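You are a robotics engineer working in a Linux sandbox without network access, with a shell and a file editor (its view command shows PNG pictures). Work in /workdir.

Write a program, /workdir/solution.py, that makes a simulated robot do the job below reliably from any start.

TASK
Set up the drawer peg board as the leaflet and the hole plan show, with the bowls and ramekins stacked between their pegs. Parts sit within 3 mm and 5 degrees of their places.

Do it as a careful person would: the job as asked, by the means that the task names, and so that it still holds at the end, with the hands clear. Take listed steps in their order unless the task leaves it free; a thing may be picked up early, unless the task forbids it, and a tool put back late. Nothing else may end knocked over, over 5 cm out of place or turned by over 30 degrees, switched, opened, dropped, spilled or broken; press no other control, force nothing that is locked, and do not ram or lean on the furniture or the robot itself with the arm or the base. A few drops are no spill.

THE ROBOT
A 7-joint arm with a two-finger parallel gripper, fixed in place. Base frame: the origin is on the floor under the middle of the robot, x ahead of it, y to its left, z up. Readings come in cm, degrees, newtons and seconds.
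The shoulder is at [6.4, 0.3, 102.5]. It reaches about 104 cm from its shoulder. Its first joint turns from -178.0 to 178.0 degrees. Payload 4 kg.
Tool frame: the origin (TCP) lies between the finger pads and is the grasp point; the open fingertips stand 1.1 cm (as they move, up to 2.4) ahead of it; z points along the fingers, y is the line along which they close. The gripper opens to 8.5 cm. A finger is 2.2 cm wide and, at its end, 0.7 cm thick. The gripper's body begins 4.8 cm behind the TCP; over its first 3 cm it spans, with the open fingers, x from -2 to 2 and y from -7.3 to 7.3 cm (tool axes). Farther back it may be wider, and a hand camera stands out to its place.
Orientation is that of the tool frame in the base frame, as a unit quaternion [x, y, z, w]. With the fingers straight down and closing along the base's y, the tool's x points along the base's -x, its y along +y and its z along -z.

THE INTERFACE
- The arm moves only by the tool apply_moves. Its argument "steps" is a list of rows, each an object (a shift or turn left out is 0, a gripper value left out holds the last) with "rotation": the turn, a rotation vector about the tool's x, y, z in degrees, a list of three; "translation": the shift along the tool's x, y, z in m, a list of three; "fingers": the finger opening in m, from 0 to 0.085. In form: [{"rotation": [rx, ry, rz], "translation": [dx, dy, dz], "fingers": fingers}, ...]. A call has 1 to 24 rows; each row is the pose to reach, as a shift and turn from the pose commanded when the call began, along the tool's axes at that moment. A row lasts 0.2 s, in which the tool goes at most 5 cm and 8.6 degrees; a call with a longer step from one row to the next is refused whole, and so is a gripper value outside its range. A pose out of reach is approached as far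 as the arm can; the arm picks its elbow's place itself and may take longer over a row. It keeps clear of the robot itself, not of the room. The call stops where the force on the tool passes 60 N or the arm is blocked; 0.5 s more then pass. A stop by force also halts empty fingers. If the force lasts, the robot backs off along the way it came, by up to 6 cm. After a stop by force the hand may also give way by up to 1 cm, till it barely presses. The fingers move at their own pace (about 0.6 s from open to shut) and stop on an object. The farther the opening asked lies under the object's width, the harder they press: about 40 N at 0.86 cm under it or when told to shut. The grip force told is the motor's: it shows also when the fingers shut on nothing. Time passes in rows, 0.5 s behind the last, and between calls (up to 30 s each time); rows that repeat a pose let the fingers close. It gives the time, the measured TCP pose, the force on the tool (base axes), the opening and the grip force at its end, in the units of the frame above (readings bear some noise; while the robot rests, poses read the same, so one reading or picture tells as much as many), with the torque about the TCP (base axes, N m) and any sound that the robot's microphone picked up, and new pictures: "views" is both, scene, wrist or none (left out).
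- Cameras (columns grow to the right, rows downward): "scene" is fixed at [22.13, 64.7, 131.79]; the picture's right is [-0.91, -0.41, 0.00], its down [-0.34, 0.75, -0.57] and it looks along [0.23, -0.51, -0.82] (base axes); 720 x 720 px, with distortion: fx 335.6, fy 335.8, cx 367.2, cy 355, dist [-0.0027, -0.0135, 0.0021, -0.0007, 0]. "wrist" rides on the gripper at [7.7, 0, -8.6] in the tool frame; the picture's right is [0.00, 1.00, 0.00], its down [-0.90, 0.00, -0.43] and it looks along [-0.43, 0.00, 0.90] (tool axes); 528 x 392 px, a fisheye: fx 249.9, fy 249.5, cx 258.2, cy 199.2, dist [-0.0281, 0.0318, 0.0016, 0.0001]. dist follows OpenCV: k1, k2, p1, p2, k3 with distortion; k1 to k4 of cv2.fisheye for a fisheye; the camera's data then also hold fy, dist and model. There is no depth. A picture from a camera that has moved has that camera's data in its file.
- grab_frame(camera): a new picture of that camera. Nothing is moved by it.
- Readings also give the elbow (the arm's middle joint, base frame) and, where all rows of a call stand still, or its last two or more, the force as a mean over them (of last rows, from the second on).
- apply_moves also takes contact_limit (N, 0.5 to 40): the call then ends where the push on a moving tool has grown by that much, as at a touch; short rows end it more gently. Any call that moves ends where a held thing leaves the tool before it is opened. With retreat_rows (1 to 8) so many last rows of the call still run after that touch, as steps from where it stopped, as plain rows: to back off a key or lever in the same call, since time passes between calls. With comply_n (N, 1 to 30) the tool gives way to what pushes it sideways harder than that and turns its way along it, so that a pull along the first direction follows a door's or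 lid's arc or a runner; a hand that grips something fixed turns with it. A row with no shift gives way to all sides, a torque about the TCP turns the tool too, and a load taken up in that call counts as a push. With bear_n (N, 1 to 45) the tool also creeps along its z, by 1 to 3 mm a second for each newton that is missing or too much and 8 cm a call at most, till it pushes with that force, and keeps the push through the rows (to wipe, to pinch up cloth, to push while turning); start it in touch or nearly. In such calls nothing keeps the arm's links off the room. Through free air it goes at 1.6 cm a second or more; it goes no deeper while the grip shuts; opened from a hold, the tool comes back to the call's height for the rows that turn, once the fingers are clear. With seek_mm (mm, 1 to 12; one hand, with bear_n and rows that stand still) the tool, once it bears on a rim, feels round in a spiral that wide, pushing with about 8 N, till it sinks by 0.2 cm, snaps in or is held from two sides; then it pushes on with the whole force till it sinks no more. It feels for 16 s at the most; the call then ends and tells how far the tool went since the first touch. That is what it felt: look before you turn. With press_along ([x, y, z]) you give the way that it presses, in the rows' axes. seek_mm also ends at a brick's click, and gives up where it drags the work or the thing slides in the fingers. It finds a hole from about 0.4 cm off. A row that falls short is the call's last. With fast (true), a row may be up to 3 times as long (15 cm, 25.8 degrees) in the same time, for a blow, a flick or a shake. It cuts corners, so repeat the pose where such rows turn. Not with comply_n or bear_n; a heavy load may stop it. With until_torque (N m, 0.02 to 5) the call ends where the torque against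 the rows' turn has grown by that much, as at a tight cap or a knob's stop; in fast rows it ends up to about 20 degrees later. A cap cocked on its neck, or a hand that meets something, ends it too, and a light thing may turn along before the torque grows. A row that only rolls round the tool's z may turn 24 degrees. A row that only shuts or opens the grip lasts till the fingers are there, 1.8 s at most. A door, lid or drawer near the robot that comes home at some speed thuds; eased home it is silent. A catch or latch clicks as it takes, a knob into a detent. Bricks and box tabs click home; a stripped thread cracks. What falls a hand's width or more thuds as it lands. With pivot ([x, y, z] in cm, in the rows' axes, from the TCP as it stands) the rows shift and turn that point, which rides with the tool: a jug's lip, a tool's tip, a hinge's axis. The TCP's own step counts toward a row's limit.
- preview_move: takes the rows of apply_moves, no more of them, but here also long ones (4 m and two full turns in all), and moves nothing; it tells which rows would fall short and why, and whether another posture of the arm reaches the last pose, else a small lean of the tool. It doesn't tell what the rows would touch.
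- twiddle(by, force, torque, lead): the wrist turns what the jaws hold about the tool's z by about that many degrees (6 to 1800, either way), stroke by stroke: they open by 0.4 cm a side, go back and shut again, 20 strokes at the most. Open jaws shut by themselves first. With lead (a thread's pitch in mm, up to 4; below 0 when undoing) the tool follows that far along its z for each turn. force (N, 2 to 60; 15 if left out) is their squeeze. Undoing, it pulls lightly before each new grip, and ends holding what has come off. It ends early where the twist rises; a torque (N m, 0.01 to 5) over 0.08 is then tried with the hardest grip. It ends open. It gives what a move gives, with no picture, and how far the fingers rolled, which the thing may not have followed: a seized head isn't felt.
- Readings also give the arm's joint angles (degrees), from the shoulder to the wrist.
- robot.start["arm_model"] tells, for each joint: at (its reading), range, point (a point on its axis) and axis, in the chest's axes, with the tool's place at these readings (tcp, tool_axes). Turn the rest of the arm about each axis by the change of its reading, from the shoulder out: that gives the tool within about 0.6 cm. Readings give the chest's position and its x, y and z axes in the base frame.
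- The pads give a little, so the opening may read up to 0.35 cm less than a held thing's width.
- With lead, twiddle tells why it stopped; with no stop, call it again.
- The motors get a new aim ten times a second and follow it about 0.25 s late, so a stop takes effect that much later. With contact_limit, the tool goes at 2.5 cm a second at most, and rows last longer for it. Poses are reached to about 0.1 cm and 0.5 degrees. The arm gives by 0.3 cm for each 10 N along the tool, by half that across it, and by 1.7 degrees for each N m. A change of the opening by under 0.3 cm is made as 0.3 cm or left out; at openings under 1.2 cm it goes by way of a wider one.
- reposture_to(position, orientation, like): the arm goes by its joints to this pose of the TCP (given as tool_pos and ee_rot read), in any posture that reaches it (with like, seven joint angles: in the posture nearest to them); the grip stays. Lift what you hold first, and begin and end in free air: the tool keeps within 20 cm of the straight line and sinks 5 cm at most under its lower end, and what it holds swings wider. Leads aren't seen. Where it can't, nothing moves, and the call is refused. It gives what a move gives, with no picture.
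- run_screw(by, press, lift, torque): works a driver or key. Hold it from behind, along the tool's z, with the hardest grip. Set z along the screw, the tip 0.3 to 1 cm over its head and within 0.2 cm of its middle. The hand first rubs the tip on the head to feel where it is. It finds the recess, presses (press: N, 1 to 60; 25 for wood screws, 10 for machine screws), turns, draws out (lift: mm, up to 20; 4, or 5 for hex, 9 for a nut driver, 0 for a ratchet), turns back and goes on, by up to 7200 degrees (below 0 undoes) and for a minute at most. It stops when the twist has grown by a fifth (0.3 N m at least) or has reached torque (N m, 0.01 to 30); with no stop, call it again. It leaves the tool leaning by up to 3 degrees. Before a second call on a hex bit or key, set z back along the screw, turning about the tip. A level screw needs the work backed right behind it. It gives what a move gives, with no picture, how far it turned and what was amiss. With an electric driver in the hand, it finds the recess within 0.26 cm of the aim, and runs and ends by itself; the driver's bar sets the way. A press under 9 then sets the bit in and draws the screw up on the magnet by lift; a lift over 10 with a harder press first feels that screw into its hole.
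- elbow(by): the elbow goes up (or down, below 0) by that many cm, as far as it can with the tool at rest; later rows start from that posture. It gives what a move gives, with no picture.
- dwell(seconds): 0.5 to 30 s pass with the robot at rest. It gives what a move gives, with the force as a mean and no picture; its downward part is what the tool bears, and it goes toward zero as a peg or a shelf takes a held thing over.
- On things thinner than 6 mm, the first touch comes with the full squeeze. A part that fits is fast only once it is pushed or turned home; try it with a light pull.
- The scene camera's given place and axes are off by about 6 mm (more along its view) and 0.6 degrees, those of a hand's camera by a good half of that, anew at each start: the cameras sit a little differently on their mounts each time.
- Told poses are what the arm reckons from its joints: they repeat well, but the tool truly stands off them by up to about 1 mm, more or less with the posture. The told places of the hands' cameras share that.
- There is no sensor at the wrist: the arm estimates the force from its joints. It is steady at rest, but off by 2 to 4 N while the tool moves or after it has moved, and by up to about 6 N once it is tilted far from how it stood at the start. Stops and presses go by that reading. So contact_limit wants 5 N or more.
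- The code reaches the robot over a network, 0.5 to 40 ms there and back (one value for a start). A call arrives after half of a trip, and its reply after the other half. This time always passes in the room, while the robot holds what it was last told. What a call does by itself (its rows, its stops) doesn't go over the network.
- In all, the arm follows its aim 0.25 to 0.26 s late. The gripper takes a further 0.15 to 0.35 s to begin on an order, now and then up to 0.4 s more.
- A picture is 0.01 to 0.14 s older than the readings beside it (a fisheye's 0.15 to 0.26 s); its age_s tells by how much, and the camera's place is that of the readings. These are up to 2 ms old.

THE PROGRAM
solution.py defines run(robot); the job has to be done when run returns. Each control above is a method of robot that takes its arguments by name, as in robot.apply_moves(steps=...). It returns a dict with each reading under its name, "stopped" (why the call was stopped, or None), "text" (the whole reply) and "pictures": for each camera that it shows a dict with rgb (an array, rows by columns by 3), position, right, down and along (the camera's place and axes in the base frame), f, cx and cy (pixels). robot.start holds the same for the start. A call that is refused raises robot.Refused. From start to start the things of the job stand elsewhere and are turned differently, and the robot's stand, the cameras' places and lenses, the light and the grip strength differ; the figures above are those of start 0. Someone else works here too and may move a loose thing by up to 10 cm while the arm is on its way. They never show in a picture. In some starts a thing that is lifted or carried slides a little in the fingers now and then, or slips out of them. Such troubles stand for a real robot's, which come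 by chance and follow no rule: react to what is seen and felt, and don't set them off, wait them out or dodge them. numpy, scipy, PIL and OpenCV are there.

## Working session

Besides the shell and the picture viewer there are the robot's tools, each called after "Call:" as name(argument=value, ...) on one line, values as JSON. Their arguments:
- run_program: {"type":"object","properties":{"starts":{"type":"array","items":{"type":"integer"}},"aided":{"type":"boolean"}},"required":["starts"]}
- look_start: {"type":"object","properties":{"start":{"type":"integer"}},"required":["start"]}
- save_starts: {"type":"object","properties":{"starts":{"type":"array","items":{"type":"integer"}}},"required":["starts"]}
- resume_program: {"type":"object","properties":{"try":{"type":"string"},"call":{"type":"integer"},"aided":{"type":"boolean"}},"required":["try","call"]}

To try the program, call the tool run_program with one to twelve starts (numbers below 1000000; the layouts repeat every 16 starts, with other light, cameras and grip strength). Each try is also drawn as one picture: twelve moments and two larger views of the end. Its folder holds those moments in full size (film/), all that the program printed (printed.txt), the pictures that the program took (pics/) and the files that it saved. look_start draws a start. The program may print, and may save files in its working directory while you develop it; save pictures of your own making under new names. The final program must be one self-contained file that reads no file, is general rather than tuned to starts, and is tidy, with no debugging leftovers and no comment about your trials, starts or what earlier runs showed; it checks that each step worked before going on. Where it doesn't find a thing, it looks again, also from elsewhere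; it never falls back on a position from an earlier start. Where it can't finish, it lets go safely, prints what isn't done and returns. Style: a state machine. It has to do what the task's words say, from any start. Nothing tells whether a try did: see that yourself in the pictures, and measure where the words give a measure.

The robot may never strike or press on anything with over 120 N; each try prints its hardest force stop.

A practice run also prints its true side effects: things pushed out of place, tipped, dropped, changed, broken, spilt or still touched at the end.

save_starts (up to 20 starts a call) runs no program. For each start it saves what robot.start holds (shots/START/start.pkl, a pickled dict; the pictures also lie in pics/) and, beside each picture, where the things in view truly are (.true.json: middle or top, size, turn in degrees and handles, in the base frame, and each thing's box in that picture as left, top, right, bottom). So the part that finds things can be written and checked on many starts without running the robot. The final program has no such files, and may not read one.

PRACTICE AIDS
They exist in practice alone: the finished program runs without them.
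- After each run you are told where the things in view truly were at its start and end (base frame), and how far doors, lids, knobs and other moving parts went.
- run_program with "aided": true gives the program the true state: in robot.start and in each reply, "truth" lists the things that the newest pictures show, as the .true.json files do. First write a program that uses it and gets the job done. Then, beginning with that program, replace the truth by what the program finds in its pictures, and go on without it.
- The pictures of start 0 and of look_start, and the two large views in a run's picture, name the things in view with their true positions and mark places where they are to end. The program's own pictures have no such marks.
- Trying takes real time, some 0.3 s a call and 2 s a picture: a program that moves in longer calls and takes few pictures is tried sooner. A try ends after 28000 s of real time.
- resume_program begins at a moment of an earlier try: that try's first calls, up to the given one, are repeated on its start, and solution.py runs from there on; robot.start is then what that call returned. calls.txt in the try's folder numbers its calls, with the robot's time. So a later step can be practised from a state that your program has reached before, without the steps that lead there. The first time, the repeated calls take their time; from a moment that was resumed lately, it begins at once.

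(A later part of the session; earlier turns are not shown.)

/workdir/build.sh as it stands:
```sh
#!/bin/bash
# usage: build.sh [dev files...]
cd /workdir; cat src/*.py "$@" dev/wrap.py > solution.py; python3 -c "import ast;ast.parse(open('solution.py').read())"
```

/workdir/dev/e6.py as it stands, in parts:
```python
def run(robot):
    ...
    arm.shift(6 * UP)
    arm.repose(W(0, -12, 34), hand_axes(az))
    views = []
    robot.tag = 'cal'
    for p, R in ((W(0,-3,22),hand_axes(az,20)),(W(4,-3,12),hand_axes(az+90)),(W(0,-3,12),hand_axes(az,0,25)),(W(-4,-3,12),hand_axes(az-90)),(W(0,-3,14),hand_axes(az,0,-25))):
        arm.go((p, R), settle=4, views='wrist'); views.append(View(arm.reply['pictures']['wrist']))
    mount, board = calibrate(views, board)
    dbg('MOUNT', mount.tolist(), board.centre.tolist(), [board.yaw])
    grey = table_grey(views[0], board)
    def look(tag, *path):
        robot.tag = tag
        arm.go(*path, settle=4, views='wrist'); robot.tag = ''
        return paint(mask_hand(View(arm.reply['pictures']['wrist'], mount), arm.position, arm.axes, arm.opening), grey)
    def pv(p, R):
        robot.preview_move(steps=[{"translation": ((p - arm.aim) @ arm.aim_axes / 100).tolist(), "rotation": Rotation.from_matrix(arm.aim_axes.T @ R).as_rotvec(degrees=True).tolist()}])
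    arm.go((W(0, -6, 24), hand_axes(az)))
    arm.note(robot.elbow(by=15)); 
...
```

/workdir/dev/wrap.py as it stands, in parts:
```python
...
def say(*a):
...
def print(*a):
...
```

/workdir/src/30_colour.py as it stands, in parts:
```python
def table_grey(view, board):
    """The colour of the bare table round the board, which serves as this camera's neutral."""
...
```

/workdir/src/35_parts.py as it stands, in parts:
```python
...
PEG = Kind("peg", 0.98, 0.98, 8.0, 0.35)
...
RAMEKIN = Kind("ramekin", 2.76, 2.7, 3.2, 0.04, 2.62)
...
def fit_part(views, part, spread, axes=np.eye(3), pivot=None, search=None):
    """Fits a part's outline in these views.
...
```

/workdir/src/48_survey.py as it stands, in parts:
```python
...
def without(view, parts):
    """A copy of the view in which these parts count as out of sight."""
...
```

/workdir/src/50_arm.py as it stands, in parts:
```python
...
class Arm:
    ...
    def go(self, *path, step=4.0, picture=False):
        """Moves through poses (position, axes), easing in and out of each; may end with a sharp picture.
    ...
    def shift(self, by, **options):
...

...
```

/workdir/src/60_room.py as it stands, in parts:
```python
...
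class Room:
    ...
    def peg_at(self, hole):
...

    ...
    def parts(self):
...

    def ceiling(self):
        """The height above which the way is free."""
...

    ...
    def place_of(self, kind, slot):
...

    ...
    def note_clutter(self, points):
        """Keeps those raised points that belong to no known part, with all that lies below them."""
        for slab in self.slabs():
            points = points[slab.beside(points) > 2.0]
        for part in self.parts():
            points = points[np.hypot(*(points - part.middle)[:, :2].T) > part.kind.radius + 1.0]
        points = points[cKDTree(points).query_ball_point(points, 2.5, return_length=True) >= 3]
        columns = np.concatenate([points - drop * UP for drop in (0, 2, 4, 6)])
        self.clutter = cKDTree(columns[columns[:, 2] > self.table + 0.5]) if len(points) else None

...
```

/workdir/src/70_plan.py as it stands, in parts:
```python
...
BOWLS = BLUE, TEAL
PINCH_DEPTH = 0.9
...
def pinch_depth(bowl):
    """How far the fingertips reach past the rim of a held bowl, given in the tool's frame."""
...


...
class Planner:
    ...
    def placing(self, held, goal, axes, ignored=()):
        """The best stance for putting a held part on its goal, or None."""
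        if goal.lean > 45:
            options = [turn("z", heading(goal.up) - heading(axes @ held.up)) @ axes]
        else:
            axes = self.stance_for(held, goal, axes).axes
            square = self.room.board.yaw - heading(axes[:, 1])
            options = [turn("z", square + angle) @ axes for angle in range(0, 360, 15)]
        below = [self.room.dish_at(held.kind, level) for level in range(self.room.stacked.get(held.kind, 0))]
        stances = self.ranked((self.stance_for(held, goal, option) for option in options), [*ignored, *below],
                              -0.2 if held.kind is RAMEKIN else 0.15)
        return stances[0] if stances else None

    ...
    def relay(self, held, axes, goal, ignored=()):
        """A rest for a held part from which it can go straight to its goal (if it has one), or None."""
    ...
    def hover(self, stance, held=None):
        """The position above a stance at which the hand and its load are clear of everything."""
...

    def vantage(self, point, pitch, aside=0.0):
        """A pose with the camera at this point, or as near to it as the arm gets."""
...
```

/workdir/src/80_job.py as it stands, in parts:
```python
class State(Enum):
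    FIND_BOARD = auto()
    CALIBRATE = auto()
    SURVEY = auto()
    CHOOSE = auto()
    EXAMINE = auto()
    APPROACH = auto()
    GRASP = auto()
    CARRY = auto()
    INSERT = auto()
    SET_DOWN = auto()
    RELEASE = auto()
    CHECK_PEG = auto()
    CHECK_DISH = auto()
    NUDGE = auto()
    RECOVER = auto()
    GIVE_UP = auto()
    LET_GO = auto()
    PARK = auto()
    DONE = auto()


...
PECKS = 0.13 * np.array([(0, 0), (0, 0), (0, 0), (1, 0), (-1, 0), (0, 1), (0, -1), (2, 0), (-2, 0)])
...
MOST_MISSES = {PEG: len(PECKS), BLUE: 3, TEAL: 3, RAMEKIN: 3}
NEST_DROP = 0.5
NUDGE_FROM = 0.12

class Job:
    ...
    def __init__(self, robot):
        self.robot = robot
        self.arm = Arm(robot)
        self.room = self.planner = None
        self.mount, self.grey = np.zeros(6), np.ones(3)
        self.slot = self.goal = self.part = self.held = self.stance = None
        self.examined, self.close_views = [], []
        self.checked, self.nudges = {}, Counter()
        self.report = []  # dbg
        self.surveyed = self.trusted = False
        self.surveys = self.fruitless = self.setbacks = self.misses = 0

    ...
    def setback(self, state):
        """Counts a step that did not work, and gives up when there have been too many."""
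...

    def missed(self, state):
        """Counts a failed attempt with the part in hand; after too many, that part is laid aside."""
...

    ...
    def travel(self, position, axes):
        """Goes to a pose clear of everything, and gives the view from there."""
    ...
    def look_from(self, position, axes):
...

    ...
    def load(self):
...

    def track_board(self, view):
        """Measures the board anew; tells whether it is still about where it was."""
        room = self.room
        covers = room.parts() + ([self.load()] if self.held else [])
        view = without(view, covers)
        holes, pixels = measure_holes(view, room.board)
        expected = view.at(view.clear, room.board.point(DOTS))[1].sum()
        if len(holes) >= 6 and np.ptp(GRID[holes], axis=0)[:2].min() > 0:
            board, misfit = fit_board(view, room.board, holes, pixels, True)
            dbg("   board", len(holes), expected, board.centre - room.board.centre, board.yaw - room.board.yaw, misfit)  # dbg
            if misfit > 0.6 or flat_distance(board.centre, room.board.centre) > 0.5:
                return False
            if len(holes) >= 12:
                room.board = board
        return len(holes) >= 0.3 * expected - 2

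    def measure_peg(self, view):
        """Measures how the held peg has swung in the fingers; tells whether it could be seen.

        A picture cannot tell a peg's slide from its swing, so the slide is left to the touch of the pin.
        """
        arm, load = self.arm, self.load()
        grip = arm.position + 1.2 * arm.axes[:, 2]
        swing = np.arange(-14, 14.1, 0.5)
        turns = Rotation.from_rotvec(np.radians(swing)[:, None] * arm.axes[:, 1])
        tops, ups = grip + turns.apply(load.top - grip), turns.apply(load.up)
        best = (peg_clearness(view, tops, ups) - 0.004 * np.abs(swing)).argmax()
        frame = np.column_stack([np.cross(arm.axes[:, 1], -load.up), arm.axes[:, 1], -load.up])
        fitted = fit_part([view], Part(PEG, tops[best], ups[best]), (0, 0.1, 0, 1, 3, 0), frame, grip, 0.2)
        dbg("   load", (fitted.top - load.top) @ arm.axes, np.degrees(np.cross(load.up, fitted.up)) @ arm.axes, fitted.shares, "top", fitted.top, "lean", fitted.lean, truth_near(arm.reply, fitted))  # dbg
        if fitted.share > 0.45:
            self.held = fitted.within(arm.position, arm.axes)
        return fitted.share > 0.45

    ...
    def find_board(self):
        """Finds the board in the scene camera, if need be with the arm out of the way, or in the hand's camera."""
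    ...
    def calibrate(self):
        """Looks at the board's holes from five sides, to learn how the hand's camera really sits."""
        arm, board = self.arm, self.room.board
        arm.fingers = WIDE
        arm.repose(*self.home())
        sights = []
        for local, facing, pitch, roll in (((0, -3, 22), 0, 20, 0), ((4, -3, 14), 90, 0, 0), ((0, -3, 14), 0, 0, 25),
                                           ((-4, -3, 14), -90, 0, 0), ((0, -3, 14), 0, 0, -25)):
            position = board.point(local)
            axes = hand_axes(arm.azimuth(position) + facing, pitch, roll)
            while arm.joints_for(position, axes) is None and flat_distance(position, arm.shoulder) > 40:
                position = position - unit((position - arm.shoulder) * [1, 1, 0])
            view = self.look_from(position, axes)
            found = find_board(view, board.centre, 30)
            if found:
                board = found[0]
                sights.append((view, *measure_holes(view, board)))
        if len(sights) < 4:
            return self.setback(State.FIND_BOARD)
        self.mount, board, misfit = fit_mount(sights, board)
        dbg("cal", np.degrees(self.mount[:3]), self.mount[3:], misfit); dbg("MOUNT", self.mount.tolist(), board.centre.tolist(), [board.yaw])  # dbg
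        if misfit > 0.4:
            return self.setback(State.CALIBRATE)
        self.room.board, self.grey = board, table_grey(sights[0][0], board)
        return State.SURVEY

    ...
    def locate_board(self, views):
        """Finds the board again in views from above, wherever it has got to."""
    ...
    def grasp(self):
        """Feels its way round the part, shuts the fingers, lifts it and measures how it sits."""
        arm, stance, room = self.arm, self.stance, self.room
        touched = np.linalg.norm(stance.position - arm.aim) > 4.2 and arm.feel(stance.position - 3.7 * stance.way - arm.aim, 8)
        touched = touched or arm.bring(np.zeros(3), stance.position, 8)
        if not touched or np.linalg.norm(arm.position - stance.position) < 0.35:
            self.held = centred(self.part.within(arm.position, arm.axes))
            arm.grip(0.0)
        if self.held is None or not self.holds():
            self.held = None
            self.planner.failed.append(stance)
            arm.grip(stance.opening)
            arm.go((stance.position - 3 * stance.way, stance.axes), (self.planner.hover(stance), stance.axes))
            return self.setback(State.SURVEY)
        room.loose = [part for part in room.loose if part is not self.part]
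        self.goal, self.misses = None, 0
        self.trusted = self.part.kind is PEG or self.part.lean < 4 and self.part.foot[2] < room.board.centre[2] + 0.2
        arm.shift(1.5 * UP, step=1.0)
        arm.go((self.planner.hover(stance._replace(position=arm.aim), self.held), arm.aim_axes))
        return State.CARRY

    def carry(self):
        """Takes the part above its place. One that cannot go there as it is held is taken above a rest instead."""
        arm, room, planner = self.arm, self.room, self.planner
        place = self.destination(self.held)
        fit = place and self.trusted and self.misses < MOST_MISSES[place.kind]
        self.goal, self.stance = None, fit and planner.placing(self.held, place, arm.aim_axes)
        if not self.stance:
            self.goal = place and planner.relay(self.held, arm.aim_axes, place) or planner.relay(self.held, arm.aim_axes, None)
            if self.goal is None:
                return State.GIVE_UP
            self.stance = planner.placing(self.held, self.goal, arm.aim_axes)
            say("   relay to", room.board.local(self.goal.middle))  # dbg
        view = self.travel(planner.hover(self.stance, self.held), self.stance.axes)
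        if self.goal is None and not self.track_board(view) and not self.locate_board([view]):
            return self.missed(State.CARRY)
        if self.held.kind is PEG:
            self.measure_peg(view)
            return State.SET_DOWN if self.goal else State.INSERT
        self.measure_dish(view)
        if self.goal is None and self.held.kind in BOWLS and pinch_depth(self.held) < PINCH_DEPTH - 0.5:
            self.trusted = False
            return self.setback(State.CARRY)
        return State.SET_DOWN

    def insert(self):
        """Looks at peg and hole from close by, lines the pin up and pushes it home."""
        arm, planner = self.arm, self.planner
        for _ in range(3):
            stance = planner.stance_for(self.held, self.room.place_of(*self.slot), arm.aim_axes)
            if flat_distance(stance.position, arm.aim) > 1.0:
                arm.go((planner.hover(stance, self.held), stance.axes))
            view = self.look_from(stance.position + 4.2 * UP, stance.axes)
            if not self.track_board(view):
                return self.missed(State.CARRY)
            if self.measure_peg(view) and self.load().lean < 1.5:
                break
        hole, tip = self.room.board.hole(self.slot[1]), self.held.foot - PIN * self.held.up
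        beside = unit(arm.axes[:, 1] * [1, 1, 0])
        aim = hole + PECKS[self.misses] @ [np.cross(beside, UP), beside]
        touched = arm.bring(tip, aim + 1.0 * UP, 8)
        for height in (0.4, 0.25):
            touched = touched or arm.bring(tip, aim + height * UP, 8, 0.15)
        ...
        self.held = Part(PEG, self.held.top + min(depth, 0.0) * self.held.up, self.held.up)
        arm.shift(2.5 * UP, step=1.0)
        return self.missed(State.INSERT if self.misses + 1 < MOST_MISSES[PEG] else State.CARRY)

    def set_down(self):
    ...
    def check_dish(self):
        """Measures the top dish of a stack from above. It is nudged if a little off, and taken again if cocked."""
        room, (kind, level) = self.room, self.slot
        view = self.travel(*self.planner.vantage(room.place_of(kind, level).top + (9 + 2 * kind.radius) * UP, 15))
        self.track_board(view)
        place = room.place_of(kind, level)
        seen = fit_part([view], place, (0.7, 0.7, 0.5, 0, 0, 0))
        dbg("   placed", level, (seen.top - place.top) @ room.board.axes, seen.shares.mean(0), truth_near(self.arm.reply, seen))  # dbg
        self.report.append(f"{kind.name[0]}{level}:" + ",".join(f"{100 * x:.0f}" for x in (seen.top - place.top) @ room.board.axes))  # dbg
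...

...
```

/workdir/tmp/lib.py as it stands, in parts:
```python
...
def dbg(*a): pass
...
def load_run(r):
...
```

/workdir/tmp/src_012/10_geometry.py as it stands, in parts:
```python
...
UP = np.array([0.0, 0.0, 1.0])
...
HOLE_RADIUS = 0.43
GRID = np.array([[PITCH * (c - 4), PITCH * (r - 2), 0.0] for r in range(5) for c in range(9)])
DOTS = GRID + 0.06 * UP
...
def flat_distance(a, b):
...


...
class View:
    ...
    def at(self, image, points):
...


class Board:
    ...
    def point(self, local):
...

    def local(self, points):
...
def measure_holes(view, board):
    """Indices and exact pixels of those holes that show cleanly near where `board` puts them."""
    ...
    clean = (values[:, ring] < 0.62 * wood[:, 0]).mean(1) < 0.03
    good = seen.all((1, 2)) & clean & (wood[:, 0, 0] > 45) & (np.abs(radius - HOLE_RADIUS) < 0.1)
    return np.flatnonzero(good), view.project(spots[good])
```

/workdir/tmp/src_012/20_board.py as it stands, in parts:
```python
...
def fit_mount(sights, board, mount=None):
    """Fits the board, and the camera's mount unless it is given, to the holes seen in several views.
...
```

```bash
cd /workdir && python3 - <<'E'
import re
def sub(f,a,b):
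    s=open(f).read(); assert s.count(a)==1,(f,a,s.count(a)); open(f,'w').write(s.replace(a,b))
sub('src/10_geometry.py',"(np.abs(radius - HOLE_RADIUS) < 0.1)","(0.5 * HOLE_RADIUS < radius) & (radius < 1.25 * HOLE_RADIUS)")
sub('src/60_room.py',"> part.kind.radius + 1.0]","> part.kind.radius + margin]")
sub('src/60_room.py',"""        for part in self.parts():
            points = points[np.hypot""","""        for part in self.parts():
            margin = np.where(points[:, 2] < self.table + 5.0, 2.5, 1.0)
            points = points[np.hypot""")
sub('src/70_plan.py',"-0.2 if held.kind is RAMEKIN else 0.15)","-0.35 if held.kind is RAMEKIN else 0.15)")
J='src/80_job.py'
sub(J,"    CARRY = auto()\n","    CARRY = auto()\n    LOCATE = auto()\n")
sub(J,"NUDGE_FROM = 0.12","NUDGE_FROM = 0.15")
sub(J,"self.surveyed = self.trusted = False","self.surveyed = self.trusted = self.located = False")
sub(J,"""        sights = []
        for local,""","""        views, most = [], 0
        for local,""")
sub(J,"""            view = self.look_from(position, axes)
            found = find_board(view, board.centre, 30)
            if found:
                board = found[0]
                sights.append((view, *measure_holes(view, board)))
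        if len(sights) < 4:
            return self.setback(State.FIND_BOARD)
        self.mount, board, misfit = fit_mount(sights, board)
""","""            views.append(self.look_from(position, axes))
            found = find_board(views[-1], board.centre, 30)
            if found and found[1] > most:
                board, most = found
            if not most:
                return self.setback(State.FIND_BOARD)
        for _ in range(2):
            sights = [(view, *measure_holes(view, board)) for view in views]
            if sum(len(holes) >= 10 for _, holes, _ in sights) < 4:
                return self.setback(State.FIND_BOARD)
            self.mount, board, misfit = fit_mount(sights, board)
""")
sub(J,"table_grey(sights[0][0], board)","table_grey(views[0], board)")
sub(J,"""        self.goal, self.misses = None, 0
""","""        self.goal, self.misses, self.located = None, 0, False
""")
sub(J,"""        fit = place and self.trusted and self.misses < MOST_MISSES[place.kind]
        self.goal, self.stance = None, fit and planner.placing(self.held, place, arm.aim_axes)
        if not self.stance:
            self.goal = place and planner.relay(self.held, arm.aim_axes, place) or planner.relay(self.held, arm.aim_axes, None)
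            if self.goal is None:
                return State.GIVE_UP
            self.stance = planner.placing(self.held, self.goal, arm.aim_axes)
            say("   relay to", room.board.local(self.goal.middle))  # dbg
        view = self.travel(planner.hover(self.stance, self.held), self.stance.axes)
        if self.goal is None and not self.track_board(view) and not self.locate_board([view]):
            return self.missed(State.CARRY)
""","""        self.goal, self.stance = None, place and planner.placing(self.held, place, arm.aim_axes)
        if not self.stance or not self.trusted or self.misses >= MOST_MISSES[place.kind]:
            self.goal = place and planner.relay(self.held, arm.aim_axes, place) or planner.relay(self.held, arm.aim_axes, None)
        if self.goal:
            self.stance = planner.placing(self.held, self.goal, arm.aim_axes)
            say("   relay to", room.board.local(self.goal.middle))  # dbg
        if not self.stance:
            return State.GIVE_UP
        view = self.travel(planner.hover(self.stance, self.held), self.stance.axes)
        if self.goal is None and not self.track_board(view) and not self.located:
            return self.setback(State.LOCATE)
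""")
sub(J,"""        if self.goal is None and self.held.kind in BOWLS and pinch_depth(self.held) < PINCH_DEPTH - 0.5:
            self.trusted = False
            return self.setback(State.CARRY)
        return State.SET_DOWN
""","""        if self.trusted and self.goal is None and self.held.kind in BOWLS and pinch_depth(self.held) < PINCH_DEPTH - 0.5:
            self.trusted = False
            return self.setback(State.CARRY)
        return State.SET_DOWN

    def locate(self):
        \"\"\"With a part in hand: looks for the board from above, when it did not show where it was.\"\"\"
        room = self.room
        views = [without(self.travel(*self.planner.vantage(room.board.point([u, -10, 36]), 0)), [self.load()]) for u in (-8, 8)]
        self.located = self.locate_board(views)
        return State.CARRY if self.located else self.setback(State.LOCATE)
""")
sub(J,"""            if not self.track_board(view):
                return self.missed(State.CARRY)
            if self.measure_peg""","""            if not self.track_board(view) and not self.located:
                arm.go((planner.hover(stance, self.held), stance.axes))
                return self.setback(State.LOCATE)
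            if self.measure_peg""")
sub(J,"PECKS[self.misses] @","PECKS[self.misses % len(PECKS)] @")
sub(J,"""        arm.shift(2.5 * UP, step=1.0)
        return self.missed(State.INSERT if self.misses + 1 < MOST_MISSES[PEG] else State.CARRY)""",
"""        arm.shift(2.5 * UP, step=1.0)
        self.located = False
        return self.missed(State.CARRY if self.misses + 1 == MOST_MISSES[PEG] else State.INSERT)""")
sub(J,"""        \"\"\"Measures the top dish of a stack from above. It is nudged if a little off, and taken again if cocked.\"\"\"
        room, (kind, level) = self.room, self.slot
        view = self.travel(*self.planner.vantage(room.place_of(kind, level).top + (9 + 2 * kind.radius) * UP, 15))
        self.track_board(view)
        place = room.place_of(kind, level)
        seen = fit_part([view], place, (0.7, 0.7, 0.5, 0, 0, 0))
""","""        \"\"\"Measures the top dish of a stack from two sides. It is nudged if a little off, and taken again if cocked.\"\"\"
        room, (kind, level) = self.room, self.slot
        above = np.array([*room.place_of(kind, level).top[:2], room.ceiling() + 14.5])
        views = [self.travel(*self.planner.vantage(above, 15, aside)) for aside in (-5, 5)]
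        self.locate_board([without(view, room.parts()) for view in views])
        place = room.place_of(kind, level)
        seen = fit_part([without(view, [room.peg_at(hole) for hole in room.seated if kind.height + level * kind.step < 7])
                         for view in views], place, (0.7, 0.7, 0.5, 0, 0, 0))
""")
E
grep -n "def locate_board" -A16 src/80_job.py
```

```text
286:    def locate_board(self, views):
287-        """Finds the board again in views from above, wherever it has got to."""
288-        room = self.room
289-        for view in views:
290-            holes, _ = measure_holes(view, room.board)
291-            found = find_board(view, room.board.centre, 32, 12)
292-            if found and found[1] > len(holes) + 6:
293-                room.board = found[0]
294-        sights = [(view, *measure_holes(view, room.board)) for view in views]
295-        if sum(len(holes) for _, holes, _ in sights) < 15:
296-            return False
297-        _, room.board, misfit = fit_mount(sights, room.board, self.mount)
298-        return misfit < 0.5
299-
300-    def choose(self):
301-        """Picks the next step of the leaflet and a part for it; whatever lies loose on the board comes first.
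302-
```

```bash
cd /workdir && python3 - <<'E'
def sub(f,a,b):
    s=open(f).read(); assert s.count(a)==1,(f,a,s.count(a)); open(f,'w').write(s.replace(a,b))
J='src/80_job.py'
s=open(J).read()
a=s.index("    def locate_board"); b=s.index("    def choose")
s=s[:a]+s[b:]
a=s.index("    def track_board"); b=s.index("    def measure_peg")
s=s[:a]+'''    def track_board(self, *views):
        """Measures the board anew; tells whether it is still about where it was."""
        room = self.room
        views = [without(view, room.parts() + ([self.load()] if self.held else [])) for view in views]
        sights = [(view, *measure_holes(view, room.board)) for view in views]
        holes = np.concatenate([holes for _, holes, _ in sights])
        expected = sum(view.at(view.clear, room.board.point(DOTS))[1].sum() for view in views)
        if len(holes) >= 6 and np.ptp(GRID[holes], axis=0)[:2].min() > 0:
            _, board, misfit = fit_mount(sights, room.board, self.mount)
            dbg("   board", len(holes), expected, board.centre - room.board.centre, board.yaw - room.board.yaw, misfit)  # dbg
            if misfit > 0.6 or flat_distance(board.centre, room.board.centre) > 0.5:
                return False
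            if len(holes) >= 12:
                room.board = board
        return len(holes) >= 0.3 * expected - 2

    def locate_board(self, views):
        """Finds the board again in views from above, wherever it has got to; tells whether it did."""
        room = self.room
        boards = [room.board] + [found[0] for view in views if (found := find_board(view, room.board.centre, 32, 12))]
        sights = [[(view, *measure_holes(view, board)) for view in views] for board in boards]
        counts = [sum(len(holes) for _, holes, _ in seen) for seen in sights]
        best = 0 if max(counts) <= counts[0] + len(views) else int(np.argmax(counts))
        if counts[best] < 15:
            return False
        _, room.board, misfit = fit_mount(sights[best], boards[best], self.mount)
        return misfit < 0.5

'''+s[b:]
open(J,'w').write(s)
sub(J,"""        self.locate_board([without(view, room.parts()) for view in views])
        place = room.place_of(kind, level)
        seen = fit_part([without(view, [room.peg_at(hole) for hole in room.seated if kind.height + level * kind.step < 7])
                         for view in views], place, (0.7, 0.7, 0.5, 0, 0, 0))
""","""        self.track_board(*views)
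        place = room.place_of(kind, level)
        taller = [part for part in room.parts() if part.top[2] > place.top[2] + 1.0]
        seen = fit_part([without(view, taller) for view in views], place, (0.7, 0.7, 0.5, 0, 0, 0))
""")
E
grep -n "def fit_mount" -A17 src/20_board.py | tail -12; ./build.sh; cat > tmp/t36.py <<'E'
exec(open('tmp/lib.py').read())
L,m,B,g,V=load_run('014_start11')
v=V(158); print(len(measure_holes(v,B)[0]))
print(fit_mount([(v,*measure_holes(v,B)),(V(11),np.zeros(0,int),np.zeros((0,2)))],B,m)[1].centre-B.centre)
E
python3 tmp/t36.py
```

```text
106-    """
107-    def unpacked(x):
108-        return x[4:] if mount is None else mount, Board(board.centre + x[:3], board.yaw + x[3])
109-
110-    def misfit(x):
111-        trial_mount, trial_board = unpacked(x)
112-        for view, _, _ in sights:
113-            view.set_mount(trial_mount)
114-        return np.concatenate([(view.project(trial_board.point(DOTS[holes])) - pixels).ravel() for view, holes, pixels in sights])
115-
116-    x = least_squares(misfit, np.zeros(10 if mount is None else 4), loss="soft_l1", f_scale=0.3).x
117-    return *unpacked(x), float(np.percentile(np.abs(misfit(x)), 80))
17
[-0.01  0.02  0.02]
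```

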